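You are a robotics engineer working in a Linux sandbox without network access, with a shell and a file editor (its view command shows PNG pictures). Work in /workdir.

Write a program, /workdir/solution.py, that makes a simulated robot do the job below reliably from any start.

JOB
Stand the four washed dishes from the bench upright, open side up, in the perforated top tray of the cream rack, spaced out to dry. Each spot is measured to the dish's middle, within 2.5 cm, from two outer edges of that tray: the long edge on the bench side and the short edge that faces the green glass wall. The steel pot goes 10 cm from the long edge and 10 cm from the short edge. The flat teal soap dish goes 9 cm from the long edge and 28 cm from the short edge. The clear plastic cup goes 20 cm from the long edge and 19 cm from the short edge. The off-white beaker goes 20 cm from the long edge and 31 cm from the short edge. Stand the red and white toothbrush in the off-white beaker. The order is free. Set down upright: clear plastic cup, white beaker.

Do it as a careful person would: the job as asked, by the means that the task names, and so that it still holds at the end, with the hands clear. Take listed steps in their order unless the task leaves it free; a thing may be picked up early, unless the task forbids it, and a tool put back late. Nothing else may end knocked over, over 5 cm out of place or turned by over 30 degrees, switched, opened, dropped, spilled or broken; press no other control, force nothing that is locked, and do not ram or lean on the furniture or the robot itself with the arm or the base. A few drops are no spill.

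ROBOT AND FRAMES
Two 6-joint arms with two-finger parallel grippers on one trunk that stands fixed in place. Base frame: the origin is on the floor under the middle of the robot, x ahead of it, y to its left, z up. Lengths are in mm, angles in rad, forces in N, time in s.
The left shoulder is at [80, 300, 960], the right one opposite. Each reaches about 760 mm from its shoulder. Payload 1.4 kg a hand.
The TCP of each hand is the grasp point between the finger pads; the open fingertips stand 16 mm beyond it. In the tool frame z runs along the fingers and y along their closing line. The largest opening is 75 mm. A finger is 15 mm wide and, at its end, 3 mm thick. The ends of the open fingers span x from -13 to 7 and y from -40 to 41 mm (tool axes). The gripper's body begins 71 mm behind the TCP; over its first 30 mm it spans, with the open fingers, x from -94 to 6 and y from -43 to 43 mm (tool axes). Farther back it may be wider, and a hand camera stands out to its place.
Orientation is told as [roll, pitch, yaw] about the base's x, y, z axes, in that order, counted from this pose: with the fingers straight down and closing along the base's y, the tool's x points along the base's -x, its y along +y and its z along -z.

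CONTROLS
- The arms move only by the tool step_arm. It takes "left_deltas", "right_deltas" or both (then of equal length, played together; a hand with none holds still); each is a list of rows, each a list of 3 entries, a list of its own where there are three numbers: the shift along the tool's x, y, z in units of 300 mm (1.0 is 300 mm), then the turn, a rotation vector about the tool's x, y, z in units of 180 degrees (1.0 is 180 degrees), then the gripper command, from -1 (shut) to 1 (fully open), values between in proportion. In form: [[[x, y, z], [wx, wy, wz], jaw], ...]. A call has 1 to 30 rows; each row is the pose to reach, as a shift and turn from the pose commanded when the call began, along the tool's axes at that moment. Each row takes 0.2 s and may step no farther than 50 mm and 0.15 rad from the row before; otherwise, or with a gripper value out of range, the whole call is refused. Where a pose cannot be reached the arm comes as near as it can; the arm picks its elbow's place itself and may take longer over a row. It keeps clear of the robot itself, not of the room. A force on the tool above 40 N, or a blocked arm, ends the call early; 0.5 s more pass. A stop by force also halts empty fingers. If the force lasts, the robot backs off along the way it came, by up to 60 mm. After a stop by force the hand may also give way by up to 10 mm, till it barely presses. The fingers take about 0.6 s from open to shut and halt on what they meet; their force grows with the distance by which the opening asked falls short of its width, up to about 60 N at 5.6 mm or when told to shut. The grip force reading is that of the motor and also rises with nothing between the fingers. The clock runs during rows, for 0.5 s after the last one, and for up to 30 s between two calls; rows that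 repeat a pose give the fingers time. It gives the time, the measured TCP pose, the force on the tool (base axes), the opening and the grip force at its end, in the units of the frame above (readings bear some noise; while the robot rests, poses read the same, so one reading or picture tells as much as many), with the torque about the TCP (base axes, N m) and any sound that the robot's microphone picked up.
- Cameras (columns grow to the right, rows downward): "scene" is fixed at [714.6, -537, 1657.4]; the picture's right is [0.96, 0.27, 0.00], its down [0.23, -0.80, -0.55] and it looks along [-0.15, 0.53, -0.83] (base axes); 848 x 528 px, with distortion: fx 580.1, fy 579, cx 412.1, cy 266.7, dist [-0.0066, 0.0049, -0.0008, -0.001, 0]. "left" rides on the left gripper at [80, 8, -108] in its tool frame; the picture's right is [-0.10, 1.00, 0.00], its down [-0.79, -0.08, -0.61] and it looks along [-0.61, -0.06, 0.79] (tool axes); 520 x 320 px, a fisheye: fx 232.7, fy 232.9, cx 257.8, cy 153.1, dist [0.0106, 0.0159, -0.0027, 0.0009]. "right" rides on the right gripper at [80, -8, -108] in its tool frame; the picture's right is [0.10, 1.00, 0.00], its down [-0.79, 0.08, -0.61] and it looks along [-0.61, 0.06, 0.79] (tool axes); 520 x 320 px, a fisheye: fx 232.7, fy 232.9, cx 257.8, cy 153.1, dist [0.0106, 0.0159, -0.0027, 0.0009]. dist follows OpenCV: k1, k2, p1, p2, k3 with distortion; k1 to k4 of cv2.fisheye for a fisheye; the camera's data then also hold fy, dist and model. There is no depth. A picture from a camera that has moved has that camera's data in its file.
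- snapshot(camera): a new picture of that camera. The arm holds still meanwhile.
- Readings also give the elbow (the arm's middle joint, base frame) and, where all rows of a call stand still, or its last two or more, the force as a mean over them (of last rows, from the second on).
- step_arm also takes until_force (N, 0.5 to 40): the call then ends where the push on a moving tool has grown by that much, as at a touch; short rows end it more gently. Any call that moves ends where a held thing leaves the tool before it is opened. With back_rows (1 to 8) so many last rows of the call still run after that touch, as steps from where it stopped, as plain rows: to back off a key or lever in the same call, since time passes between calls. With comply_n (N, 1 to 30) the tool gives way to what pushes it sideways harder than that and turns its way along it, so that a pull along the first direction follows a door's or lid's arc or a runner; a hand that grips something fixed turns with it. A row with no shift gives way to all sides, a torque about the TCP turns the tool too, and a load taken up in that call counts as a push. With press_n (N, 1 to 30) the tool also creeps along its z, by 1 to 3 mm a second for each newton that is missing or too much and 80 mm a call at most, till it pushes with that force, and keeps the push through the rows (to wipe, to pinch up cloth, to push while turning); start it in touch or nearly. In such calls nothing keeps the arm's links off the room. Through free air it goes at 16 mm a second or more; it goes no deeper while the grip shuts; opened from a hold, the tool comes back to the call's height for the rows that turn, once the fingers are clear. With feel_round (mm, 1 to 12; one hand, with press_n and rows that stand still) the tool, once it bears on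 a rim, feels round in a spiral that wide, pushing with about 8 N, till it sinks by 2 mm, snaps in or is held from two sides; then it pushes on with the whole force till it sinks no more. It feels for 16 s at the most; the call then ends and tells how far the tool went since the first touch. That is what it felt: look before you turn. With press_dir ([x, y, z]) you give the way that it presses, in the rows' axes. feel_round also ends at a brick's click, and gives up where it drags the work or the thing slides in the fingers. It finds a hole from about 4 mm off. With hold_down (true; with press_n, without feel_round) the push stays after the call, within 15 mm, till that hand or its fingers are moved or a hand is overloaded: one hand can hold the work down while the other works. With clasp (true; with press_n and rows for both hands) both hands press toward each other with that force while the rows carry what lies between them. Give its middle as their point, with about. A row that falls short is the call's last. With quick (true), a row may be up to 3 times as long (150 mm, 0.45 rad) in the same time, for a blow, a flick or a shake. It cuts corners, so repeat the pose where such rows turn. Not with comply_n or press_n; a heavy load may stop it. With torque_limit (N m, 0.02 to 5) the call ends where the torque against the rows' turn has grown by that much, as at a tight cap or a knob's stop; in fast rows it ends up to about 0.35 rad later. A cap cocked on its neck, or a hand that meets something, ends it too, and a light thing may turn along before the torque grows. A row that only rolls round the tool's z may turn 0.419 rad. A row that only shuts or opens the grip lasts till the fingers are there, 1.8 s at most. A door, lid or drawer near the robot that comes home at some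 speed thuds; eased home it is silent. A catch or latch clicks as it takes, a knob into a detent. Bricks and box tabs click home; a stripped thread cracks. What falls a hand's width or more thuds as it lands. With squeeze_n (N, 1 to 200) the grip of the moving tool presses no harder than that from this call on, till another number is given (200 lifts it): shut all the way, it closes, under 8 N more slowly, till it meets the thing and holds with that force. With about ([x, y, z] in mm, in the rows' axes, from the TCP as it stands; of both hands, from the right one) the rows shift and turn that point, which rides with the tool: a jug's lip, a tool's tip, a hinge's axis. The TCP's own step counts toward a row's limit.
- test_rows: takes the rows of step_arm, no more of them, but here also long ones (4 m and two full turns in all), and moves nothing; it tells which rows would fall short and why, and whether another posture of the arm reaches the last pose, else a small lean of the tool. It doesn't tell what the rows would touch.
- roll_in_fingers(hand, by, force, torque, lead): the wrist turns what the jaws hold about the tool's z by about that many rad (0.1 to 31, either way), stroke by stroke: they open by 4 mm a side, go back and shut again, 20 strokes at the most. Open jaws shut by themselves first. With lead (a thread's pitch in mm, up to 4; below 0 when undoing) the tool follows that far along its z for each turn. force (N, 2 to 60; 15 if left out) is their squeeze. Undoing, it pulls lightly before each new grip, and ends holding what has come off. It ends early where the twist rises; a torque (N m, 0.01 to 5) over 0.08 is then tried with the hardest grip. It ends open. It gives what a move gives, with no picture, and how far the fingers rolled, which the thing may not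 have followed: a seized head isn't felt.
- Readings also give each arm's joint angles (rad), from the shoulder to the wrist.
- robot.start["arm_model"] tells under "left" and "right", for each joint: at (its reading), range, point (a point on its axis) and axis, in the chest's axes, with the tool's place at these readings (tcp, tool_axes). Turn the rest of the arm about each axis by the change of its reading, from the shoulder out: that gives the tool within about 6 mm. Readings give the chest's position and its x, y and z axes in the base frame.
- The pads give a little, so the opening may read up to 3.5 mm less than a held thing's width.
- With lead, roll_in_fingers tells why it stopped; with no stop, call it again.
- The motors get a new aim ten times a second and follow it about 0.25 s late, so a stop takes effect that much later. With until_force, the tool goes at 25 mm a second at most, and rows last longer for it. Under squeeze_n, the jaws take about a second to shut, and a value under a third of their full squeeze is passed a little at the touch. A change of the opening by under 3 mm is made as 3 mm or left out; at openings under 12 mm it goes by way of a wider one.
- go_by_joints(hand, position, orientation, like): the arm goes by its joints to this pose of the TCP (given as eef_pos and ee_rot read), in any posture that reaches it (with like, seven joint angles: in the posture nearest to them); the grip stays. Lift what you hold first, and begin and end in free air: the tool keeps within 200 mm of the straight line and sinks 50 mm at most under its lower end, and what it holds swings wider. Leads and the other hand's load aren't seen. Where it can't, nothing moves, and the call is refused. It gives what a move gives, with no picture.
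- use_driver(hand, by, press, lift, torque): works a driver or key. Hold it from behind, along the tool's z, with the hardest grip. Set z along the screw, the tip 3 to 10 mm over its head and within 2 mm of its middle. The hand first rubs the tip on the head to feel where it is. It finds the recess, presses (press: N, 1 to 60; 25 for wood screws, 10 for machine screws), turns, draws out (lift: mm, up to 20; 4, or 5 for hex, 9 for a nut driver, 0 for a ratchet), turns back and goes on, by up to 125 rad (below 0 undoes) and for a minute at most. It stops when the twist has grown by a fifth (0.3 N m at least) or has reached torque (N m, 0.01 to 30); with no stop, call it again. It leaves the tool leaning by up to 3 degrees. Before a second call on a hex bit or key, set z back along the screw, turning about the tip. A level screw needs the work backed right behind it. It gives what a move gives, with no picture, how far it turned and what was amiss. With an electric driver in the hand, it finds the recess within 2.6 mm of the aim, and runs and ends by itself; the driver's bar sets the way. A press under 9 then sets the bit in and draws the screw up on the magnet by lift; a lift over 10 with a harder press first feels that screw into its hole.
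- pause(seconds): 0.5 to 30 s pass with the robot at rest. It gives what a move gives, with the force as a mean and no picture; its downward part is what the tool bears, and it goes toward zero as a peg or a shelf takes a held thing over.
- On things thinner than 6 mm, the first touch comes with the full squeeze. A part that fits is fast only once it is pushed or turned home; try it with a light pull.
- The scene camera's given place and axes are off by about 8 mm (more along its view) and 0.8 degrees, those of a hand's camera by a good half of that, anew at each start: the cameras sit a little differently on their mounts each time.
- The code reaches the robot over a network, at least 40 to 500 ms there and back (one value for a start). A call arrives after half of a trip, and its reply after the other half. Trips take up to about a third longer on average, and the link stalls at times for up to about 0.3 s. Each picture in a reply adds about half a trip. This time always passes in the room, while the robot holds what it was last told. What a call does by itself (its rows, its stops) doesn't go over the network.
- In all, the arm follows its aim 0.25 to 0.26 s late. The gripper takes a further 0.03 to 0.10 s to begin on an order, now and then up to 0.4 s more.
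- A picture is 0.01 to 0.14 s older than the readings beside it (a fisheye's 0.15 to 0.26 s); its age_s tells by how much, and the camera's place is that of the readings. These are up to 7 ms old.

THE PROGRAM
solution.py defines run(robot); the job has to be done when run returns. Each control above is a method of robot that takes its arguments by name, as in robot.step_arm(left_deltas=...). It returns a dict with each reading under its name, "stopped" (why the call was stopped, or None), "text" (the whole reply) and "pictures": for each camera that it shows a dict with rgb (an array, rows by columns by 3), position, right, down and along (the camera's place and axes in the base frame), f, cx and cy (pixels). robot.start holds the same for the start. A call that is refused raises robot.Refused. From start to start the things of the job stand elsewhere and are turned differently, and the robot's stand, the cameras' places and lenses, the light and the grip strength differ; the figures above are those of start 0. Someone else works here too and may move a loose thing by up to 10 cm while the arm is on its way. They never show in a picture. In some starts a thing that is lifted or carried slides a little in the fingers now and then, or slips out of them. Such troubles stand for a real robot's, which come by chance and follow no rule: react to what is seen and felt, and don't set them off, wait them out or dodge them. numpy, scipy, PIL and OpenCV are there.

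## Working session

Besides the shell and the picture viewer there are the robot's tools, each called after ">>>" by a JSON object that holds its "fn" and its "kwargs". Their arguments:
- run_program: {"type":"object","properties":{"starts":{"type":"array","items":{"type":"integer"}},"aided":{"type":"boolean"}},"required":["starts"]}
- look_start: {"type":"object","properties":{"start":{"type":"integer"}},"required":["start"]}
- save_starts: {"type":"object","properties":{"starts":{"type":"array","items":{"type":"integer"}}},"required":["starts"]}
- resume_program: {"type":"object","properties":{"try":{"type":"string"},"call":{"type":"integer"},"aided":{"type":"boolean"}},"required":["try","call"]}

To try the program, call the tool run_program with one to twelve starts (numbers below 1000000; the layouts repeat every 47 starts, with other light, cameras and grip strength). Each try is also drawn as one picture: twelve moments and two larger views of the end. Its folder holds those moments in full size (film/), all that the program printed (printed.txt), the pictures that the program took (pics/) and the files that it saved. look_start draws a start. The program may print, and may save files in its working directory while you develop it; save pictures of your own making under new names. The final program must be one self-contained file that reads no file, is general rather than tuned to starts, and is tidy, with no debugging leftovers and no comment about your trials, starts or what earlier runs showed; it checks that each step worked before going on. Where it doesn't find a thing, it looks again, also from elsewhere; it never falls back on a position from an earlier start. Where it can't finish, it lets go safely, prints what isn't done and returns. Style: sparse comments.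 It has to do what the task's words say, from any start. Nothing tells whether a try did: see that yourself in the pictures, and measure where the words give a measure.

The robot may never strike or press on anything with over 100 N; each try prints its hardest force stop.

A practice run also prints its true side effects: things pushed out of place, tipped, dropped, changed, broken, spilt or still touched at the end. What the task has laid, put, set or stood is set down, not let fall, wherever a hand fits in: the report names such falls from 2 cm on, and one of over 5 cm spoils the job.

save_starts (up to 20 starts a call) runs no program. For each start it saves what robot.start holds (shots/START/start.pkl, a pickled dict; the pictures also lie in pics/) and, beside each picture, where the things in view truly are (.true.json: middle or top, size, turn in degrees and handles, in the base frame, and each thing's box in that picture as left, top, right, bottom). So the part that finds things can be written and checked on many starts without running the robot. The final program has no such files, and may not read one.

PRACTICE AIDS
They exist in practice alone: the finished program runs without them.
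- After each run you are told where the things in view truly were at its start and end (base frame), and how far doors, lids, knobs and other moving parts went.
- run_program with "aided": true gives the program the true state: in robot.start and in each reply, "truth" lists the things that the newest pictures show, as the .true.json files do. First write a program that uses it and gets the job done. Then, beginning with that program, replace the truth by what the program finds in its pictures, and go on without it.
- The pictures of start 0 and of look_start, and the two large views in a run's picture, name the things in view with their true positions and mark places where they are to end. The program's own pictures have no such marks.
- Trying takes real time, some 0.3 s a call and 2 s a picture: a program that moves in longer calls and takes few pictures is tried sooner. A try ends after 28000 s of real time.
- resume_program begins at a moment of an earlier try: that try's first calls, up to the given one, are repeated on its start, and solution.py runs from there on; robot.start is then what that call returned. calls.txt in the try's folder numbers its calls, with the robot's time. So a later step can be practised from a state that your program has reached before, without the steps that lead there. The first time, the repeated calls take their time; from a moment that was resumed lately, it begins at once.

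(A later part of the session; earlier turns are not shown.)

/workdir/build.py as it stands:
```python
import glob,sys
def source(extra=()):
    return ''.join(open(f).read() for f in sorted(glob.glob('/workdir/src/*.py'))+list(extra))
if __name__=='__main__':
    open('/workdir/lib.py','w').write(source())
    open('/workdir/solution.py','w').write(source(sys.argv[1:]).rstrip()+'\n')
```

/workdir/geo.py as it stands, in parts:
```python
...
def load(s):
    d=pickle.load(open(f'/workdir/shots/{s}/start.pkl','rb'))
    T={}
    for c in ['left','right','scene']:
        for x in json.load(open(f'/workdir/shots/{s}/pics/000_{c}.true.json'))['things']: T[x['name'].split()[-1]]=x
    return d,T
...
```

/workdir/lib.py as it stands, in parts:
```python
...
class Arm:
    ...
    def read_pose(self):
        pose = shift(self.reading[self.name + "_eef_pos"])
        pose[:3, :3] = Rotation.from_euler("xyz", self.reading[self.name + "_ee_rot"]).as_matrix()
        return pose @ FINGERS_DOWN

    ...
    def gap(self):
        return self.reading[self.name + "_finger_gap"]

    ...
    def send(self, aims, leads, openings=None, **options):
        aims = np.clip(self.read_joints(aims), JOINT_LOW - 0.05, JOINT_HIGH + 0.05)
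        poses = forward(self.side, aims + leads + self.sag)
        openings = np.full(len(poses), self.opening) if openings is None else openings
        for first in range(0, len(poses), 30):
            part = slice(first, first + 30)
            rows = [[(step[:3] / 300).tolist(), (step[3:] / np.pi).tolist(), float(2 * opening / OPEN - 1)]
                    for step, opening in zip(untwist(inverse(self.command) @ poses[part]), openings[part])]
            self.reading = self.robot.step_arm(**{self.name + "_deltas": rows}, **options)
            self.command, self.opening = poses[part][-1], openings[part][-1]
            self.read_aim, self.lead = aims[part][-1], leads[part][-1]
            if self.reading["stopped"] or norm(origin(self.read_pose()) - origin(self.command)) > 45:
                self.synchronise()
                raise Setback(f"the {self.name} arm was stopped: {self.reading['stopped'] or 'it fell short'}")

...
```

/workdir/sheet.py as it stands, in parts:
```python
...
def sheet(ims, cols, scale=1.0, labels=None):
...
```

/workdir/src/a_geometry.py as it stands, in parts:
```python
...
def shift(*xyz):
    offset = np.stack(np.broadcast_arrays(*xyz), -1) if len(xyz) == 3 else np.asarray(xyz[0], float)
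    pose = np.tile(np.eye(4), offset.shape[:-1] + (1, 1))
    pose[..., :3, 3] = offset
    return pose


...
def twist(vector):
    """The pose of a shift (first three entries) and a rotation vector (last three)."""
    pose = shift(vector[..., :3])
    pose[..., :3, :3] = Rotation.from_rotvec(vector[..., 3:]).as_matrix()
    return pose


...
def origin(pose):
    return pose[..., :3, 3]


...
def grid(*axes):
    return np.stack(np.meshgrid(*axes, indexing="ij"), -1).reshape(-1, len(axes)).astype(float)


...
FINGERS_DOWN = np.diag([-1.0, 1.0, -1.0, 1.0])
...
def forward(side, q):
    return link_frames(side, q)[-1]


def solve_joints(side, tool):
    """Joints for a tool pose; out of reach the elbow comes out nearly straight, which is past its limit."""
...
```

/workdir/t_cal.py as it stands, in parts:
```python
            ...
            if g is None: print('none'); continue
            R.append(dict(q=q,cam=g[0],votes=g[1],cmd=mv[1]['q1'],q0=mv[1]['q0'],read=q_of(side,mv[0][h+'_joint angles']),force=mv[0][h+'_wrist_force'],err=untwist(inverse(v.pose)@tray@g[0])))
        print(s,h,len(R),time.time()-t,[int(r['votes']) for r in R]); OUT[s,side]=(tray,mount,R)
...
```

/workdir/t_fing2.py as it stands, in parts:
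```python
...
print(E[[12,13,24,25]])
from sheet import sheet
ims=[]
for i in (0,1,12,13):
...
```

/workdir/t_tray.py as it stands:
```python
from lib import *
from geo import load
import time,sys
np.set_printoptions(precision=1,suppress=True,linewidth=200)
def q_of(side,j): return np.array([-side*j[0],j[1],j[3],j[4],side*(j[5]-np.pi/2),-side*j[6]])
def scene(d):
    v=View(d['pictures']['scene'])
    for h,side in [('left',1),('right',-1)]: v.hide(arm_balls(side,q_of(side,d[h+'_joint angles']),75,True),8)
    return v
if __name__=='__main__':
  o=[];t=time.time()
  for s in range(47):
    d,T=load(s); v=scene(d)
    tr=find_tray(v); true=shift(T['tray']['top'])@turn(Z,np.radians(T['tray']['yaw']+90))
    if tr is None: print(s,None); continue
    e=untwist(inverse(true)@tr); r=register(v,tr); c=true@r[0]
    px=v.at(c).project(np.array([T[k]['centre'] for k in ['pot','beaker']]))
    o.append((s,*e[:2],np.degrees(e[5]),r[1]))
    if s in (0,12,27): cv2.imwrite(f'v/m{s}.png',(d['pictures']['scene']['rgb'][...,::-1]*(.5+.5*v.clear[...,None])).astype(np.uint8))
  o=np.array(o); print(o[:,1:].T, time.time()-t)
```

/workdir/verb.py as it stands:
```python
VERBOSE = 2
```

View /workdir/runs/008_start3/film.png

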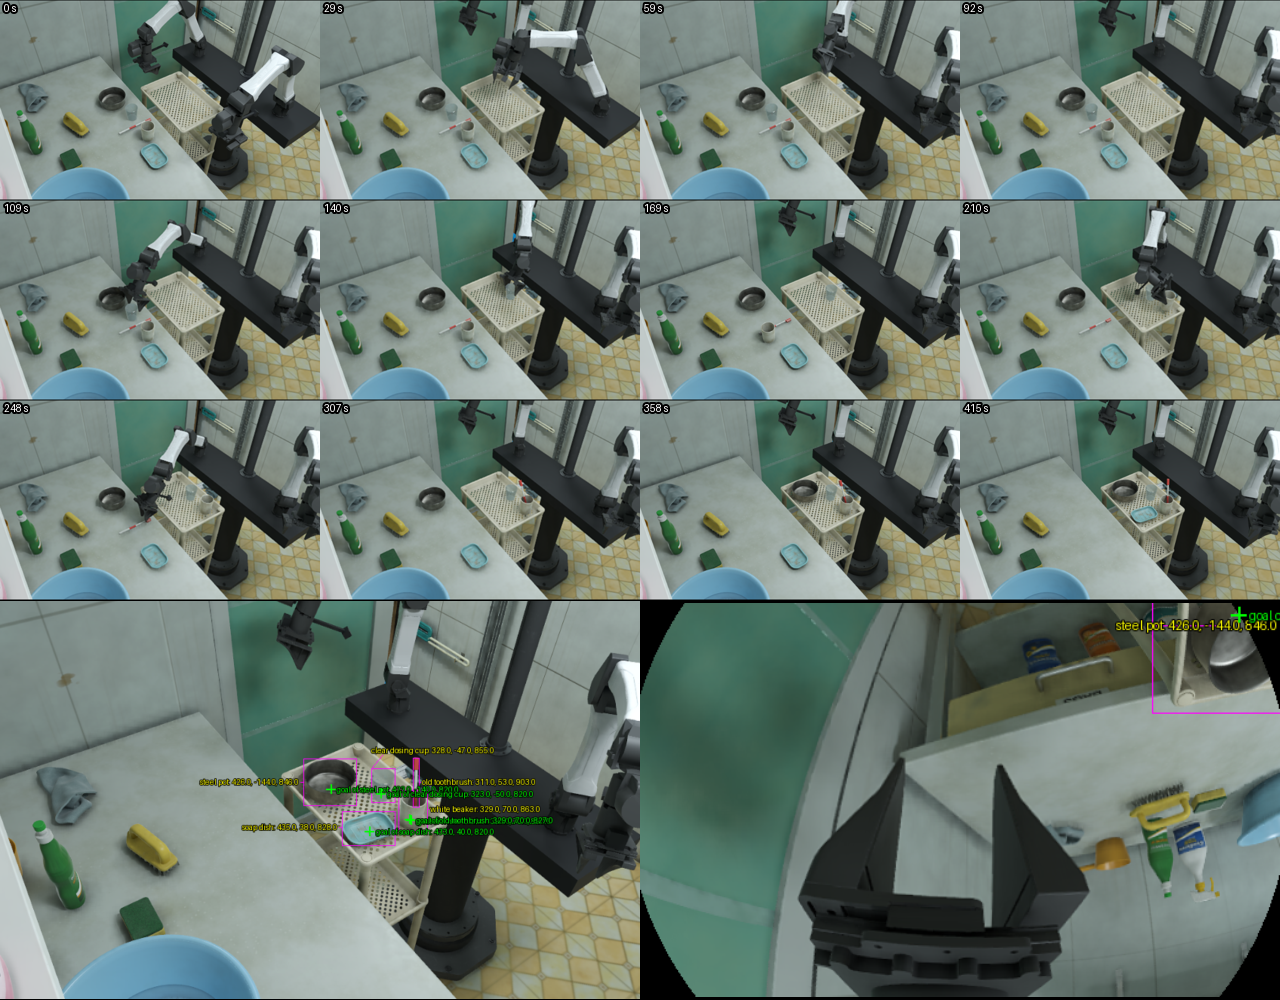

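```bash
cd /workdir; cut -c1-175 runs/008_start3/printed.txt | sed -n 1,175p
```

```text
#1    send 4 miss [ 2.   0.5 -2.1] q [-0.02, 0.25, 0.22, -0.64, 0.2, -0.03] F [-3.5, 1.7, -4.0] gap 75.0 0.0
#2    send 6 miss [1.8 0.1 2.5] q [-0.2, 0.45, -0.99, 0.57, 0.27, -0.93] F [2.5, 1.3, 1.3] gap 75.0 0.0
#3    send 4 miss [2.4 1.  0. ] q [0.17, 0.84, -1.02, 0.52, -0.03, 0.02] F [6.6, -1.1, 3.5] gap 75.0 0.0
#4    send 6 miss [ 2.2 -2.   1.6] q [-0.16, 0.56, -0.84, 0.14, 0.15, 0.06] F [3.0, -1.4, 2.5] gap 75.0 0.1
#5    send 15 miss [-4.1  0.6 -0.7] q [-0.3, -0.67, 0.97, -0.23, -0.17, 0.05] F [-1.7, 2.3, -1.5] gap 75.0 0.0
#7    send 15 miss [1.4 0.  1.4] q [0.03, 0.15, -0.35, 0.14, 0.25, 0.11] F [0.2, -3.1, 0.8] gap 75.0 0.1
#9    send 24 miss [ 0.4  1.2 -1.1] q [0.2, 0.08, 0.09, 0.02, 0.02, 0.22] F [-1.3, 0.3, 0.3] gap 75.0 0.0
#11    send 24 miss [-1.3  0.2  0.4] q [-0.05, -0.47, 0.69, -0.29, -0.14, 0.09] F [-7.0, 7.7, -3.5] gap 75.0 0.1
#13    send 24 miss [ 0.8 -1.7  0.7] q [0.06, 0.33, -0.41, -0.06, -0.2, 0.23] F [3.2, -2.1, 2.9] gap 75.0 0.1
#15    send 7 miss [0.7 0.8 1.6] q [0.05, -0.1, -0.31, 0.15, 0.24, 0.1] F [-10.5, 3.2, -4.5] gap 75.0 0.1
#17    send 23 miss [ 0.4 -0.8 -0.6] q [0.05, 0.35, -0.4, 0.25, -0.21, -0.12] F [4.8, -6.2, 2.3] gap 75.0 0.1
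#19    send 24 miss [1.4 0.4 0.7] q [-0.1, 0.15, -0.26, -0.07, 0.01, 0.02] F [-0.3, -2.6, -3.2] gap 75.0 0.1
#20    send 13 miss [ 0.  -1.   1.8] q [-0.25, -0.09, -0.29, 0.37, 0.35, -0.22] F [-1.8, -1.1, -1.5] gap 75.0 0.0
#22    send 12 miss [1.3 0.2 2.4] q [-0.17, 0.13, -0.56, 0.34, 0.18, -0.09] F [3.3, 3.6, 2.8] gap 75.0 0.0
#24    send 8 miss [ 0.9 -0.2 -0.6] q [0.04, 0.25, -0.33, 0.18, -0.22, -0.15] F [-7.5, 2.9, -1.8] gap 75.0 0.0
#26    send 30 miss [2.  1.3 0.9] q [-0.23, 0.49, -0.8, 0.41, 0.21, 0.05] F [-0.9, -1.0, -1.4] gap 75.0 0.1
#28    send 5 miss [0.7 0.3 1.2] q [-0.13, -0.26, 0.05, -0.28, 0.28, -0.28] F [-3.6, -9.9, -4.8] gap 75.0 0.0
#30    send 23 miss [-0.6 -0.9 -4.2] q [-0.04, 0.56, 0.03, 0.25, -0.09, 0.05] F [-0.2, 0.5, -0.4] gap 75.0 0.0
#32    send 28 miss [ 0.7  0.9 -1.3] q [-0.1, 0.27, -0.23, 0.05, 0.28, -0.46] F [1.3, 7.6, 1.3] gap 75.0 0.0
#34    send 25 miss [ 1.1 -0.   0.5] q [0.17, 0.2, -0.29, 0.07, -0.17, 0.28] F [3.3, -1.7, 2.9] gap 75.0 0.0
#35 CAL 101s [395.9 -65.8 820. ] -2.4 {'name': 'top rack tray', 'top': [390.0, -50.0, 820.0], 'size': [320.0, 210.0], 'yaw': -90.0} [(array([-1.8,  0.1, -1.2, -3.4, -1.1, -0.9
#36 SURVEY [('dish', [294.0, 200.0, -20.0], 'err [-1.1 -0.4  0.5] tilt 0/0'), ('beaker', [260.0, 91.0, -20.0], 'err [-0.3 -0.6 -0.8] tilt 0/0'), ('pot', [287.0, -210.0, -20.0]
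#36 PLAN clear cup ('right', 'cost 0.4 tilt 35 askew 0', [-2.0, -0.0, 52.0])
#37    send 1 miss [ 0.9 -0.2  0.3] q [0.11, 0.18, -0.23, 0.03, -0.15, 0.22] F [2.3, -1.2, 1.8] gap 75.0 0.1
#37 grip 75.0 gap 75.0 F 0.1 miss [ 0.9 -0.2  0.3]
#38    send 18 miss [1.6 1.5 3.7] q [0.11, 0.09, -0.83, 0.33, -0.15, 0.39] F [-11.8, -3.1, -1.6] gap 75.0 0.0
#39 fit clear cup q 0.43 seen 29 moved [-2.6 -0.8 -2.7  0.   0.   0. ] err [-2.  -0.3 -2.5] tilt 0/0
#40    send 2 miss [ 0.5 -0.2  2.7] q [-0.05, -0.16, -0.24, 0.22, -0.03, 0.38] F [-2.2, 0.0, 0.7] gap 75.0 0.2
#41    send 1 miss [1.3 1.2 2.1] q [0.11, -0.05, -0.2, -0.2, -0.07, -0.25] F [5.2, 1.5, 2.3] gap 75.0 0.0
#42    send 1 miss [-2.4 -0.4 -2.9] q [0.01, 0.27, -0.15, 0.67, 0.06, 0.06] F [-1.9, -0.2, -0.6] gap 75.0 0.1
#43    send 1 miss [-0.7 -1.4 -3.9] q [-0.07, 0.42, -0.09, 0.2, -0.08, -0.21] F [-10.8, -3.5, -2.4] gap 75.0 0.1
#44    send 1 miss [-0.1  1.9 -2.6] q [0.07, 0.26, 0.08, -0.29, 0.4, -0.04] F [-3.4, -0.4, -1.2] gap 75.0 0.2
#45    send 1 miss [ 1.  -0.9 -1.4] q [-0.1, 0.24, -0.13, -0.13, -0.11, 0.23] F [0.9, 0.3, -1.1] gap 75.0 0.2
#46    send 3 miss [2.  1.  4.7] q [0.08, -0.21, -0.41, -0.04, -0.24, 0.3] F [-10.5, -3.4, -0.6] gap 75.0 0.0
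#47    send 1 miss [-0.1 -1.7  0.2] q [-0.22, -0.05, -0.01, 0.16, 0.27, -0.09] F [5.8, 2.9, 1.7] gap 75.0 0.0
#48    send 1 miss [ 0.1  0.8 -0.1] q [0.08, 0.04, -0.04, -0.04, -0.09, 0.27] F [-11.4, -4.0, -1.1] gap 75.0 0.0
#49    send 2 miss [1.4 0.2 3.7] q [-0.02, -0.05, -0.57, 0.25, -0.06, 0.3] F [-6.6, -1.8, 0.7] gap 75.0 0.0
#50    send 1 miss [ 0.7  0.2 -0.8] q [-0.08, 0.04, 0.18, -0.4, 0.29, 0.04] F [4.1, 0.7, 1.7] gap 75.0 0.1
#51    send 1 miss [-0.5  0.3 -4.2] q [-0.01, 0.51, -0.19, 0.03, 0.26, -0.4] F [1.0, -0.2, 0.8] gap 57.5 8.3
#51 grip 0 gap 57.5 F 8.3 miss [-0.5  0.3 -4.2]
#52    send 5 miss [-0.3  0.6 -9.1] q [0.02, 1.59, -1.35, 0.7, 0.27, -0.43] F [0.2, -0.1, -2.5] gap 57.5 6.8
#53    send 1 miss [1.2 0.5 6.5] q [-0.03, -0.58, -0.1, -0.02, 0.13, 0.12] F [15.5, 3.2, 0.9] gap 57.5 7.2
#54    send 1 miss [1.5 0.5 7.3] q [0.09, -0.51, -0.37, 0.12, -0.3, -0.01] F [-11.9, -3.5, -1.6] gap 57.5 7.6
#55    send 1 miss [-2.2 -2.2 -5.9] q [-0.12, -0.31, 1.73, -0.88, -0.04, -0.11] F [5.0, 1.7, 1.1] gap 57.5 8.0
#56    send 1 miss [-2.3 -0.1 -4.2] q [-0.03, -0.43, 1.61, -0.81, 0.29, 0.04] F [-7.9, -3.4, -2.8] gap 57.5 7.8
#57    send 1 miss [ 3.2  0.7 10.2] q [-0.01, -0.03, -1.87, 0.91, -0.01, -0.07] F [-1.9, -0.7, -0.6] gap 57.5 7.3
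#58 fit clear cup q 0.44 seen 17 moved [ 1.6 -0.6  6.2 -0.2 -0.6 -2.6] err [-2.4 -0.6 -2.9] tilt 1/2
#59    send 19 miss [2.9 0.6 3. ] q [-0.26, 0.08, -0.77, 0.45, -0.04, -0.05] F [3.4, 2.9, -0.5] gap 57.5 7.2
#60    send 1 miss [-0.1  0.1  0.1] q [0.02, 0.1, -0.2, 0.27, -0.02, 0.13] F [2.8, 2.8, -0.9] gap 57.5 7.8
#61 fit clear cup q 0.43 seen 17 moved [ 0.1 -0.5  0.2  0.1 -0.2 -2. ] err [-3.7  0.6  0.1] tilt 1/0
#62    send 1 miss [-0.8  0.7  0.2] q [0.18, 0.03, -0.12, 0.22, -0.07, 0.24] F [-0.4, -1.7, -1.4] gap 57.5 7.2
#63    send 2 miss [-0.7  0.7  1.9] q [0.15, -0.42, 0.08, 0.04, 0.01, 0.12] F [-0.4, -0.7, 2.2] gap 57.5 8.0
#64    send 1 miss [-0.2 -0.5 -0.1] q [0.08, 0.03, -0.02, 0.15, -0.23, 0.07] F [-0.8, -2.2, 0.9] gap 57.5 7.2
#65    send 1 miss [ 0.3 -0.3  0.9] q [-0.01, 0.07, -0.4, 0.58, -0.16, 0.08] F [-0.3, -0.5, 0.7] gap 57.5 7.6
#66    send 1 miss [-0.4 -1.4  0.2] q [-0.02, 0.01, -0.19, 0.61, -0.21, 0.09] F [-0.4, -0.4, 0.5] gap 57.5 8.1
#67    send 1 miss [0.1 0.3 0.6] q [0.11, 0.13, -0.35, 0.44, -0.22, 0.12] F [0.7, 1.6, 0.6] gap 57.5 7.9
#68    send 1 miss [1.5 0.7 3. ] q [0.03, -0.18, -0.45, 0.4, -0.29, 0.13] F [-0.5, -0.2, 3.9] gap 57.5 7.2
#69    send 1 miss [3.2 2.  5.8] q [0.03, -0.43, -0.66, 0.3, -0.44, 0.11] F [0.5, -0.1, 4.6] gap 57.5 7.4
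#70    send 1 miss [3.1 2.2 3.9] q [0.09, -0.17, -0.47, -0.14, -0.45, -0.02] F [-1.1, -1.0, -0.2] gap 57.5 7.6
#71    send 4 miss [2.5 1.2 3.3] q [-0.0, -0.24, -0.32, -0.08, -0.36, -0.04] F [1.1, 1.7, 0.6] gap 74.5 0.0
#71 grip 75.0 gap 74.5 F 0.0 miss [2.5 1.2 3.3]
#72    send 5 miss [ 0.8  2.4 -1.1] q [0.08, 0.81, -0.66, 0.21, 0.06, 0.4] F [3.5, 2.6, -1.1] gap 74.5 0.0
#73    send 13 miss [ 0.2 -2.  -0.6] q [-0.34, 0.27, -0.1, -0.17, 0.14, -0.29] F [-0.5, 1.1, -2.7] gap 74.5 0.1
solution.py:1148: RuntimeWarning: invalid value encountered in arccos
  return f"err {apply(inverse(JOB.tray) @ pose, np.array([mid]))[0] - apply(inverse(true), np.array([t['centre']], float))[0]} tilt {t['tilt']}/{np.degrees(np.arccos(abs(pose[
#74 SURVEY [('dish', [294.0, 199.0, -20.0], 'err [-1.2 -0.7  0.5] tilt 0/nan'), ('beaker', [260.0, 91.0, -20.0], 'err [-0.4 -0.5 -0.8] tilt 0/0'), ('pot', [287.0, -210.0, -20.
#74 PLAN beaker ('left', 'cost 1.1 tilt 60 askew 0', [-2.0, 3.0, 64.0])
#75    send 1 miss [1.  1.5 3.5] q [0.2, -0.19, -0.48, -0.05, -0.12, 0.03] F [0.3, -0.3, -0.5] gap 75.0 0.1
#75 grip 75.0 gap 75.0 F 0.1 miss [1.  1.5 3.5]
#76    send 20 miss [1.  0.3 4.3] q [0.0, -0.36, -0.17, 0.19, 0.14, 0.32] F [-11.9, 1.4, -0.6] gap 75.0 0.0
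#77 fit beaker q 0.20 seen 29 moved [ 6.6  0.1 -1.   0.   0.   0. ] err [-71.8  41.6  -1.7] tilt 0/0
the beaker is not where it was
#78    send 4 miss [ 0.8 -0.4  4. ] q [-0.07, -0.38, -0.03, -0.02, 0.17, 0.25] F [-7.0, 1.3, 0.3] gap 75.0 0.0
#78 grip 75.0 gap 75.0 F 0.0 miss [ 0.8 -0.4  4. ]
#79    send 3 miss [ 1.1  1.8 -3.2] q [0.2, 0.62, -0.63, 0.56, -0.11, 0.38] F [12.6, -1.4, -0.6] gap 75.0 0.1
#80    send 16 miss [-0.1  0.   1.1] q [-0.01, -0.19, -0.03, -0.01, 0.08, -0.15] F [5.1, 1.6, 3.6] gap 75.0 0.1
#81 SURVEY [('dish', [294.0, 199.0, -20.0], 'err [-1.2 -0.6  0.5] tilt 0/0'), ('beaker', [337.0, 50.0, -20.0], 'err [-0.7 -0.2 -0.8] tilt 0/0'), ('pot', [288.0, -210.0, -20.0]
#81 PLAN beaker ('right', 'cost 3.5 tilt 65 askew 0', [-3.0, -2.0, 64.0])
#82    send 1 miss [ 1.  -1.9  1.4] q [-0.2, 0.29, -0.54, 0.08, 0.08, -0.27] F [0.8, -1.4, -1.0] gap 74.5 0.0
#82 grip 75.0 gap 74.5 F 0.0 miss [ 1.  -1.9  1.4]
#83    send 22 miss [-0.4 -0.   2.5] q [0.01, -0.31, 0.01, 0.29, 0.02, -0.13] F [-10.6, -4.7, -0.1] gap 74.5 0.1
#84 fit beaker q 0.42 seen 29 moved [-4.6 -0.1 -1.2  0.   0.   0. ] err [-5.3 -0.4 -1.9] tilt 0/0
#85    send 2 miss [ 0.3 -0.5  4.6] q [-0.09, -0.53, 0.26, -0.14, 0.24, -0.19] F [-9.1, -3.8, 1.3] gap 74.5 0.2
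#86    send 1 miss [ 0.5  0.  -0.8] q [0.04, 0.29, -0.6, 0.56, -0.25, 0.15] F [-8.0, -4.5, 0.6] gap 74.5 0.0
#87    send 3 miss [1.1 1.6 0.5] q [0.15, 0.58, -1.27, 0.68, -0.29, 0.15] F [-14.3, -6.0, 0.5] gap 74.5 0.1
#88    send 1 miss [ 1.8 -0.7 -1.1] q [-0.05, 0.46, -0.47, -0.24, -0.27, 0.11] F [12.7, 5.3, -1.5] gap 74.5 0.1
#89    send 1 miss [-1.8  0.6 -8. ] q [0.08, 0.64, -0.07, 0.23, 0.07, 0.02] F [-5.4, -2.6, -0.8] gap 74.5 0.1
#90    send 1 miss [-0.7 -1.5 -6.6] q [-0.07, 0.41, 0.31, -0.2, -0.08, -0.09] F [2.6, 1.2, -1.9] gap 74.5 0.0
#91    send 1 miss [-1.2  1.4 -0.9] q [0.13, -0.02, 0.13, 0.06, -0.0, 0.12] F [5.8, 3.0, -3.6] gap 74.5 0.2
#92    send 1 miss [2.1 0.4 6.1] q [-0.08, -0.02, -0.91, 0.37, 0.31, -0.35] F [-1.8, -0.2, -1.8] gap 74.5 0.2
#93    send 2 miss [ 2.3  1.4 21.5] q [-0.0, -2.21, 1.34, -1.42, 0.24, -0.28] F [-10.5, -4.3, 0.6] gap 74.5 0.1
#94    send 1 miss [-0.9  0.4 -3.1] q [0.04, 0.4, -0.51, 0.63, -0.01, 0.27] F [-8.1, -3.3, 0.8] gap 74.5 0.0
#95    send 1 miss [ 0.4 -1.7 -1.2] q [-0.12, 0.47, -1.08, 1.14, -0.05, -0.16] F [-5.9, -2.5, 0.2] gap 74.5 0.1
#96    send 1 miss [-1.9  1.6 -7.1] q [0.1, 0.58, -0.01, 0.02, 0.27, 0.22] F [8.5, 3.6, -0.3] gap 74.5 0.1
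#97    send 1 miss [-0.2 -2.1 -6.9] q [-0.11, 0.64, -0.19, 0.18, -0.2, 0.01] F [8.2, 3.8, -0.7] gap 74.5 0.1
#98    send 1 miss [-1.3  0.4 -5.3] q [0.02, 0.32, 0.26, -0.15, 0.3, -0.32] F [9.4, 4.3, -2.5] gap 74.5 0.0
#99    send 1 miss [-2.3  1.  -5.2] q [0.15, 0.02, 0.74, -0.24, 0.01, -0.24] F [8.5, 3.7, -0.2] gap 59.5 13.6
#99 grip 0 gap 59.5 F 13.6 miss [-2.3  1.  -5.2]
#100    send 5 miss [ -1.9  -1.  -10.6] q [-0.02, 0.78, -0.08, 0.53, 0.06, -0.19] F [-0.1, -0.3, -2.1] gap 59.5 14.2
#101    send 1 miss [-1.7  0.2 -5.2] q [0.08, 0.36, -0.17, 0.61, -0.09, 0.09] F [11.5, 4.2, -2.8] gap 59.5 13.3
#102    send 1 miss [-1.  -0.6 -1.6] q [0.01, -0.14, 0.41, 0.02, -0.06, -0.21] F [6.1, 1.4, -2.2] gap 59.5 13.8
#103 fit beaker q 0.49 seen 22 moved [ 5.5  2.9  8.4  2.4 -4.1  0.6] err [-3.4 -3.3  0.5] tilt 0/5
#104    send 24 miss [-1.9 -1.4  4.3] q [0.1, -1.42, 1.16, -0.56, -0.36, -0.07] F [-3.1, -1.2, -1.6] gap 59.5 13.5
#105    send 1 miss [ 1.7 -0.5  8.7] q [-0.12, -1.39, 0.16, -0.09, -0.25, 0.33] F [1.5, 1.3, 0.1] gap 59.5 13.5
#106    send 1 miss [-0.8  1.  -0.6] q [0.23, 0.24, -0.37, 0.41, -0.2, -0.07] F [-2.5, -3.1, -0.8] gap 59.5 14.1
#107 fit beaker q 0.41 seen 22 moved [-0.6  0.5 -0.2  0.3  0.9 -0.9] err [-1.8 -1.  -0. ] tilt 4/1
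#108    send 1 miss [ 0.   0.9 -3. ] q [0.05, 0.5, 0.01, -0.4, 0.17, -0.0] F [-0.6, -0.5, -0.8] gap 59.5 14.4
#109    send 1 miss [-2.1 -0.5 -3.1] q [0.11, 0.43, -0.08, 0.53, 0.01, -0.14] F [5.1, 2.2, -2.4] gap 59.5 14.1
#110    send 1 miss [ 0.4 -0.4 -1.5] q [-0.08, 0.19, 0.07, -0.26, -0.0, 0.56] F [1.3, 1.8, -3.4] gap 59.5 13.8
#111    send 1 miss [-0.4  0.5  1. ] q [0.1, 0.01, -0.31, 0.41, -0.06, -0.07] F [0.3, 0.0, -3.6] gap 59.5 14.6
#112    send 2 miss [1.5 1.6 9.4] q [0.07, -0.99, -0.61, 0.77, -0.03, -0.64] F [-0.4, -0.1, 1.7] gap 59.5 13.9
#113    send 1 miss [ 0.1 -0.7 -2.4] q [-0.09, 0.46, -0.23, 0.42, 0.07, -0.41] F [0.6, 0.7, 1.0] gap 59.5 13.7
#114    send 1 miss [-1.5  0.8 -3.1] q [0.21, 0.17, 0.51, -0.83, -0.04, 0.16] F [7.4, 2.7, -1.9] gap 59.5 13.7
#115    send 1 miss [-0.8 -1.6 -2.4] q [-0.1, 0.12, 0.32, 0.02, -0.04, -0.05] F [-1.1, 1.0, -1.7] gap 59.5 13.6
#116    send 1 miss [-1.4  0.  -1.9] q [0.14, 0.09, 0.27, -0.3, -0.11, 0.45] F [4.2, 1.3, -2.5] gap 59.5 13.4
#117    send 1 miss [3.5 2.1 2.3] q [-0.04, 0.01, -0.43, -0.64, -0.08, 0.56] F [6.5, 3.3, -2.7] gap 59.5 13.5
#118    send 1 miss [3.3 2.1 3.7] q [-0.07, -0.21, -0.31, -0.54, 0.15, -0.23] F [4.0, 1.8, 0.2] gap 59.5 14.2
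#119    send 1 miss [ 1.8 -0.1  0.8] q [-0.2, 0.08, -0.19, 0.03, 0.21, -0.47] F [-1.8, -0.5, -2.9] gap 59.5 13.6
#120    send 4 miss [2.7 1.  3.4] q [-0.24, 0.04, -0.61, 0.27, 0.5, -0.44] F [0.0, -0.3, -1.8] gap 74.5 0.1
#120 grip 75.0 gap 74.5 F 0.1 miss [2.7 1.  3.4]
#121    send 5 miss [ 1.2  0.5 -1.6] q [0.06, 0.29, -0.24, -0.21, -0.32, 0.32] F [-8.8, -1.2, -0.5] gap 74.5 0.0
#122    send 22 miss [1.6 0.2 0.3] q [0.15, 0.26, -0.3, 0.02, 0.1, 0.05] F [2.4, -1.1, 0.9] gap 74.5 0.0
#123 SURVEY [('dish', [294.0, 200.0, -20.0], 'err [-1.1 -0.5  0.5] tilt 0/0'), ('beaker', [-65.0, 120.0, 9.0], 'err [-2.1  1.1  8.5] tilt 0/0'), ('pot', [288.0, -210.0, -20.0]
#123 PLAN toothbrush ('right', 'cost 0.3 tilt 40 askew 0', [-40.0, 0.0, 17.0])
#124    send 1 miss [ 0.4 -0.2 -0.1] q [0.09, 0.17, -0.16, 0.07, -0.25, 0.46] F [1.4, -1.0, 0.2] gap 35.8 0.1
#124 grip 34 gap 35.8 F 0.1 miss [ 0.4 -0.2 -0.1]
#125    send 19 miss [-0.8  2.3  3.2] q [0.19, -0.51, 0.34, -0.21, 0.1, 0.3] F [-10.1, -6.5, 0.6] gap 32.8 0.1
#126 fit toothbrush q 0.40 seen 15 moved [ 5.4  1.7  0.5  0.   0.  -0.3] err [4.  0.5 0.5] tilt 90/90
#127    send 2 miss [-0.2  1.8  1.7] q [0.16, -0.39, 0.51, -0.53, 0.02, 0.04] F [-13.8, -7.4, -0.2] gap 32.8 0.1
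#128    send 1 miss [1.6 0.1 0.7] q [-0.08, 0.43, -0.99, 0.56, 0.11, -0.0] F [-6.4, -4.0, -0.7] gap 32.8 0.1
#129    send 1 miss [0.6 1.  1.2] q [0.08, 0.43, -1.17, 0.95, -0.09, 0.1] F [-0.8, -0.9, -1.1] gap 32.8 0.0
#130    send 1 miss [-0.  -0.7 -3.8] q [-0.08, 0.33, 0.15, -0.28, 0.09, -0.02] F [0.0, 1.1, 0.9] gap 32.8 0.0
#131    send 1 miss [-1.3 -0.1 -4. ] q [0.08, 0.37, 0.04, 0.06, -0.05, -0.21] F [-7.0, -4.3, -1.8] gap 32.8 0.0
#132    send 1 miss [ 1.1 -0.4 -0.5] q [-0.14, 0.21, -0.28, 0.01, 0.18, 0.16] F [1.1, 1.3, -1.9] gap 32.8 0.0
#133    send 3 miss [2.  0.3 5. ] q [-0.05, -0.33, -0.24, -0.03, 0.03, -0.16] F [-10.6, -4.5, -0.2] gap 32.8 0.0
#134    send 1 miss [-1.2  1.1 -0.5] q [0.14, -0.25, 0.59, -0.36, -0.02, -0.0] F [7.7, 3.7, -0.1] gap 32.8 0.1
#135    send 1 miss [-0.1 -0.6  1.5] q [-0.1, -0.11, -0.19, 0.38, 0.16, 0.16] F [-11.2, -6.0, 0.8] gap 32.8 0.1
#136    send 1 miss [-0.3  0.4  1. ] q [0.11, -0.01, -0.21, 0.29, -0.22, -0.05] F [-5.1, -2.4, 0.5] gap 32.8 0.0
#137    send 3 miss [-0.1  0.3  1.3] q [0.12, -0.19, 0.16, -0.09, -0.36, 0.16] F [-3.0, -1.0, 1.2] gap 32.8 0.1
#138    send 1 miss [2.8 0.5 2.3] q [-0.06, 0.48, -1.33, 0.54, -0.02, 0.06] F [-0.1, 0.3, 1.1] gap 5.8 50.8
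#138 grip 0 gap 5.8 F 50.8 miss [2.8 0.5 2.3]
#139    send 6 miss [ -3.8  -2.7 -13.3] q [-0.08, 1.31, -0.25, 0.74, 0.02, -0.15] F [-4.0, -2.8, -2.6] gap 6.2 25.1
#140    send 1 miss [-0.6 -0.6 -0.5] q [0.0, 0.12, -0.23, 0.4, -0.15, 0.16] F [12.4, 5.8, -1.0] gap 6.2 25.6
#141 fit toothbrush q 0.39 seen 5 moved [-1.5 -0.7  1.2 -1.   0.6 -1.1] err [3.5 0.2 1.7] tilt 90/90
#143    send 40 miss [-0.4 -3.3  2.8] q [-0.18, -0.84, 0.21, 0.42, 0.38, 0.12] F [1.3, 2.4, 0.7] gap 6.2 25.0
#144    send 1 miss [-0.2  0.1  3.8] q [-0.04, -0.8, 0.25, -0.64, 0.3, -0.21] F [0.2, -1.8, -0.2] gap 6.2 25.4
#145    send 1 miss [-0.5 -1.7  2. ] q [0.01, -0.48, 0.2, 0.1, -0.09, 0.18] F [0.2, -4.2, -1.7] gap 6.2 25.5
#146    send 1 miss [ 0.2  1.2 -0.1] q [0.03, 0.02, 0.11, -0.46, -0.03, -0.41] F [-0.5, -4.3, -1.4] gap 6.2 25.6
#147 fit toothbrush q 0.42 seen 6 moved [ 0.9 -1.1  0.4 -1.4  0.2 -0.5] err [-2.7  4.9 -3.4] tilt 17/19
#148    send 1 miss [ 0.   1.2 -1.8] q [0.09, 0.48, -0.19, 0.03, -0.16, 0.23] F [-0.1, -7.4, -2.9] gap 6.2 25.3
#149    send 1 miss [ 1.3 -0.3 -2.2] q [-0.21, 0.15, 0.26, -0.27, 0.08, -0.56] F [1.0, 6.3, 1.1] gap 6.2 25.1
#150    send 1 miss [-0.2 -0.3 -1.1] q [0.09, 0.3, -0.07, 0.31, -0.33, 0.31] F [0.9, -2.8, -2.7] gap 6.2 25.4
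#151    send 12 miss [1.3 0.7 2.1] q [-0.11, 0.05, -0.43, 0.15, -0.16, 0.01] F [0.5, -1.3, 2.0] gap 6.2 25.3
#152    send 1 miss [-0.   0.6  1.4] q [0.07, 0.04, -0.28, 0.15, -0.17, 0.26] F [1.5, -0.4, -0.1] gap 6.2 24.8
#153    send 1 miss [ 0.8 -0.8 -1. ] q [-0.18, -0.04, 0.26, -0.23, 0.14, -0.51] F [-0.9, 3.5, 0.3] gap 6.2 25.2
#154    send 1 miss [-0.7 -0.5 -1.2] q [0.06, -0.03, 0.23, 0.04, 0.08, -0.25] F [0.3, -2.4, 0.0] gap 6.2 25.0
#155    send 1 miss [-1.6 -0.4 -1.1] q [0.25, -0.03, 0.37, -0.21, -0.2, 0.45] F [-0.5, -2.6, 1.0] gap 6.2 25.1
#156    send 1 miss [-1.7 -0.6 -1.4] q [0.28, 0.09, 0.29, -0.03, -0.29, 0.5] F [1.2, -0.5, 1.1] gap 6.2 25.3
#157    send 1 miss [-2.  -0.9 -1.7] q [0.31, 0.05, 0.4, -0.05, -0.28, 0.52] F [0.7, 0.2, 2.3] gap 6.2 25.2
#158    send 1 miss [-1.8 -0.2 -1.1] q [0.31, 0.1, 0.21, 0.02, -0.28, 0.46] F [0.9, -0.1, 2.2] gap 6.2 25.1
#159    send 1 miss [-1.9 -0.5 -0.5] q [0.31, 0.03, 0.14, 0.24, -0.29, 0.52] F [0.1, -1.0, 1.7] gap 6.2 25.2
#160    send 1 miss [-2.1 -0.7 -1.5] q [0.33, 0.08, 0.32, 0.03, -0.29, 0.55] F [0.4, -0.4, 1.8] gap 6.2 25.1
#161    send 1 miss [-1.8 -0.3  1.1] q [0.31, -0.22, 0.18, 0.1, -0.29, 0.46] F [0.3, -0.7, 2.4] gap 6.2 25.2
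#162    send 1 miss [-1.2  0.3  3.8] q [0.32, -0.42, 0.15, -0.21, -0.68, 0.43] F [-0.2, -0.3, 2.9] gap 6.2 25.6
#163    send 1 miss [-1.4 -0.2  2.4] q [0.33, -0.24, 0.17, -0.1, -0.7, 0.66] F [1.1, 3.4, -0.4] gap 6.2 25.1
#164    send 4 miss [-1.9 -1.1  1.1] q [0.35, -0.15, 0.22, 0.25, -0.61, 0.49] F [0.7, -0.5, -0.6] gap 34.2 0.1
#164 grip 34 gap 34.2 F 0.1 miss [-1.9 -1.1  1.1]
#165    send 5 miss [-0.8  1.5 -2.4] q [0.06, 0.44, -0.36, 0.22, 0.48, 0.17] F [0.7, 0.4, -1.9] gap 34.2 0.0
#166    send 26 miss [ 1.8 -2.   1.9] q [-0.12, 0.35, -0.68, 0.04, -0.01, -0.09] F [1.9, -0.1, -0.3] gap 34.2 0.0
#167 SURVEY [('dish', [294.0, 199.0, -20.0], 'err [-1.2 -0.7  0.5] tilt 0/0'), ('beaker', [-65.0, 120.0, 9.0], 'err [-4.1  0.1  8.5] tilt 0/0'), ('pot', [287.0, -210.0, -20.0]
#167 PLAN steel pot ('right', 'cost 2.1 tilt 30 askew 0', [-32.0, 58.0, 41.0])
#168    send 1 miss [ 0.7 -0.9  2.2] q [-0.18, 0.25, -0.71, 0.4, 0.22, -0.09] F [0.7, -0.2, -1.7] gap 48.2 0.1
#168 grip 48.56 gap 48.2 F 0.1 miss [ 0.7 -0.9  2.2]
#169    send 15 miss [0.4 1.3 3.6] q [0.14, -0.25, -0.27, 0.22, -0.1, 0.22] F [-6.4, -1.7, -0.9] gap 48.2 0.1
#170 fit steel pot q 0.40 seen 24 moved [-3.4 -1.6 -2.9  0.   0.   0. ] err [-4.  -1.7 -3.1] tilt 0/0
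```

```bash
cd /workdir && cat > t_id.py <<'EOF'
from t_tray import *
import pickle
import matplotlib; matplotlib.use('Agg'); import matplotlib.pyplot as plt
np.set_printoptions(precision=2)
def pose_of(d,h):
    p=shift(d[h+'_eef_pos']); p[:3,:3]=Rotation.from_euler('xyz',d[h+'_ee_rot']).as_matrix(); return p@FINGERS_DOWN
def jac(side,q):
    T=forward(side,q); D=forward(side,q+1e-5*np.eye(6))
    return np.c_[(origin(D)-origin(T))/1000,Rotation.from_matrix(D[:,:3,:3]@T[:3,:3].T).as_rotvec()].T/1e-5
def series(run,h):
    L=pickle.load(open(f'runs/{run}/log.pkl','rb')); side=1 if h=='left' else -1
    cmd=pose_of(L['start'],h); out=[]
    for n,k,kw,r in L['log']:
        if k!='step_arm' or h+'_deltas' not in kw: continue
        rows=np.array([np.r_[np.array(a)*300,np.array(b)*np.pi] for a,b,_ in kw[h+'_deltas']])
        P=cmd@twist(rows); cmd=P[-1]; q=q_of(side,r[h+'_joint angles'])
        out.append(dict(n=n,P=P,c=solve_joints(side,P),q=q,qp=solve_joints(side,pose_of(r,h)),tau=jac(side,q).T@np.r_[r[h+'_wrist_force'],r[h+'_moment']],gap=r[h+'_finger_gap'],t=r['time_s']))
    return side,out
if __name__=='__main__':
    fig,ax=plt.subplots(4,6,figsize=(18,11))
    for k,h in enumerate(['left','right']):
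        side,S=series(sys.argv[1],h)
        e=np.degrees([s['c'][-1]-s['q'] for s in S]); tau=np.array([s['tau'] for s in S]); el=np.array([s['q'][2] for s in S])
        print('qp-q',np.degrees([s['qp']-s['q'] for s in S]).std(0))
        dq=np.degrees(np.diff([S[0]['q']]+[s['q'] for s in S],axis=0))
        for j in range(6):
            ax[2*k,j].scatter(e[:,j],tau[:,j],c=el,s=10); ax[2*k,j].set_title(f'{h} {j} tau vs c-q'); ax[2*k,j].grid()
            ax[2*k+1,j].scatter(np.clip(dq[:,j],-3,3),e[:,j],c=el,s=10); ax[2*k+1,j].set_title('c-q vs dq'); ax[2*k+1,j].grid()
    plt.tight_layout(); plt.savefig('v/a.png',dpi=90)
EOF
python3 t_id.py 008_start3
```

```text
Traceback (most recent call last):
  File "/workdir/t_id.py", line 3, in <module>
    import matplotlib; matplotlib.use('Agg'); import matplotlib.pyplot as plt
    ^^^^^^^^^^^^^^^^^
ModuleNotFoundError: No module named 'matplotlib'
```

View /workdir/v/a.png

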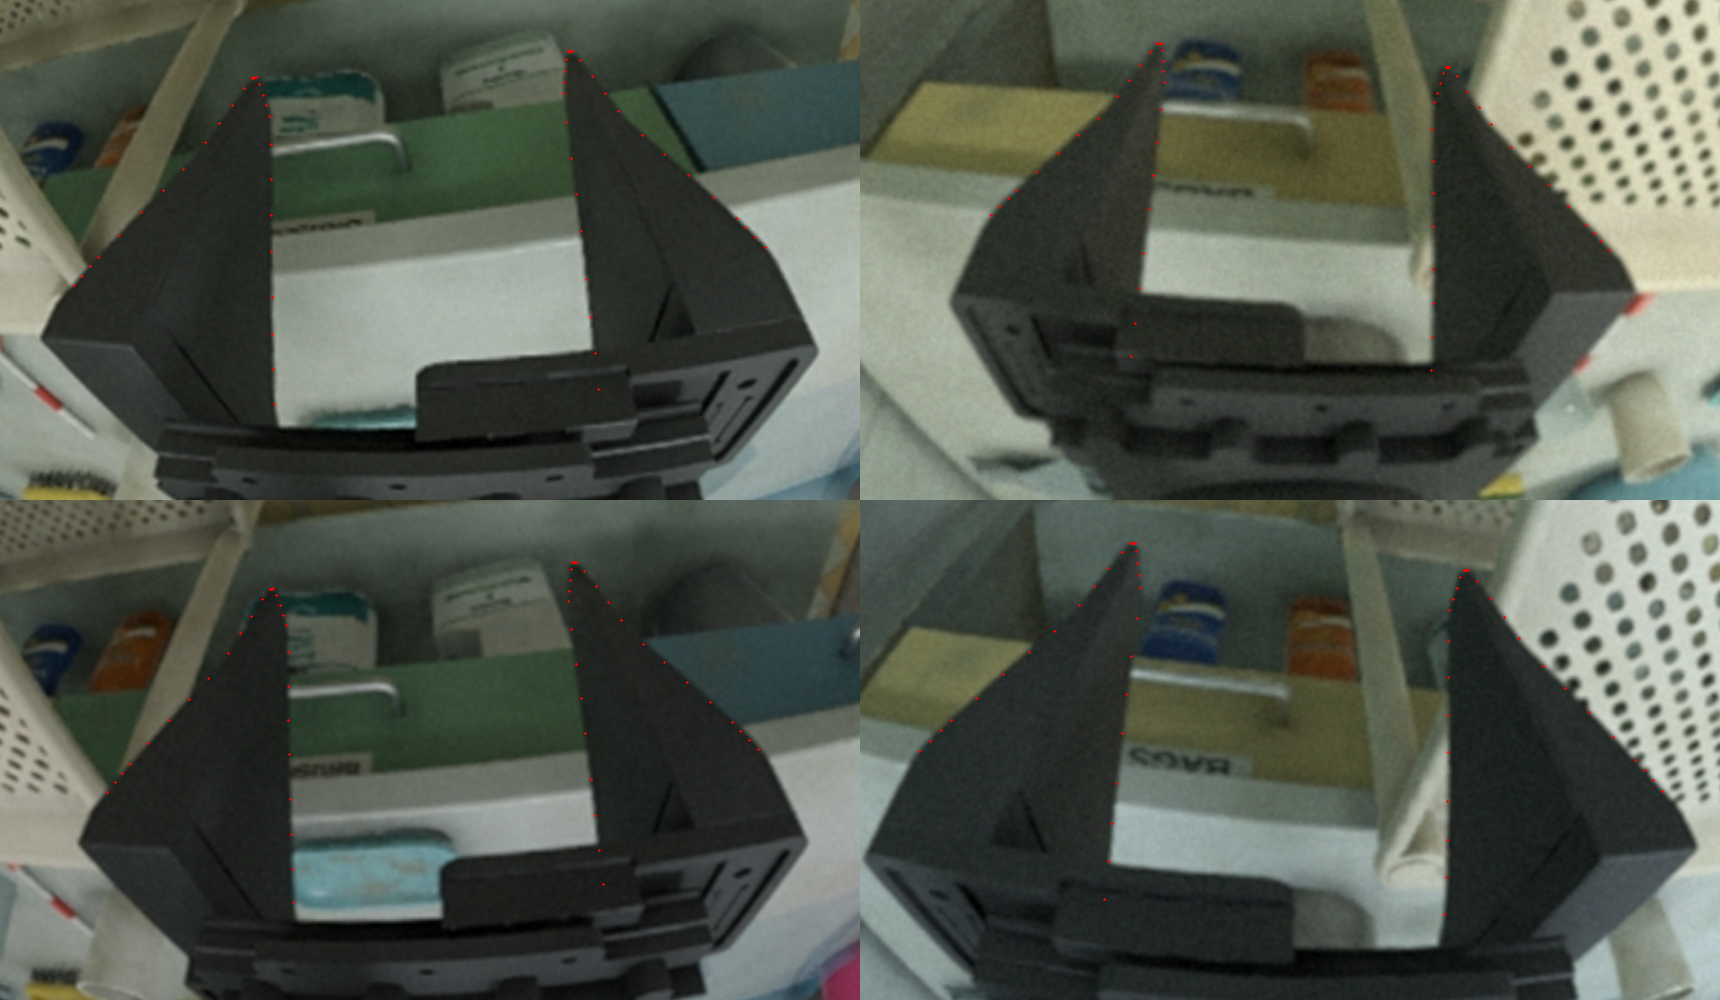

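```bash
cd /workdir && python3 - <<'EOF'
s=open('t_id.py').read()
s=s.replace("import matplotlib; matplotlib.use('Agg'); import matplotlib.pyplot as plt\n","from sheet import sheet\n")
s=s[:s.index("if __name__")]+'''def scat(x,y,c,xr,yr,title,W=230):
    im=np.full((W,W,3),255,np.uint8)
    cv2.line(im,(W//2,0),(W//2,W),(200,200,200)); cv2.line(im,(0,W//2),(W,W//2),(200,200,200))
    for a,b,k in zip(x,y,c): cv2.circle(im,(int(W/2*(1+np.clip(a/xr,-.98,.98))),int(W/2*(1-np.clip(b/yr,-.98,.98)))),2,(int(255*k),0,int(255*(1-k))),-1)
    cv2.putText(im,f'{title} x{xr} y{yr}',(2,12),0,.4,(0,0,0)); cv2.rectangle(im,(0,0),(W-1,W-1),(0,0,0)); return im
if __name__=='__main__':
    ims=[]
    for k,h in enumerate(['left','right']):
        side,S=series(sys.argv[1],h)
        e=np.degrees([s['c'][-1]-s['q'] for s in S]); tau=np.array([s['tau'] for s in S]); el=np.clip(np.array([s['q'][2] for s in S])-.5,0,1)
        print('qp-q',np.degrees([s['qp']-s['q'] for s in S]).std(0))
        dq=np.degrees(np.diff([S[0]['q']]+[s['q'] for s in S],axis=0))
        ims+=[scat(e[:,j],tau[:,j],el,1.5,[2,2,2,.3,.3,.3][j],f'{h[0]}{j} tau/(c-q)') for j in range(6)]
        ims+=[scat(dq[:,j],e[:,j],el,2,1.5,f'{h[0]}{j} (c-q)/dq') for j in range(6)]
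    cv2.imwrite('v/a.png',sheet(ims,6))
'''
open('t_id.py','w').write(s)
EOF
python3 t_id.py 008_start3
```

```text
qp-q [0.04 0.06 0.09 0.08 0.06 0.06]
qp-q [0.04 0.06 0.1  0.1  0.06 0.07]
```

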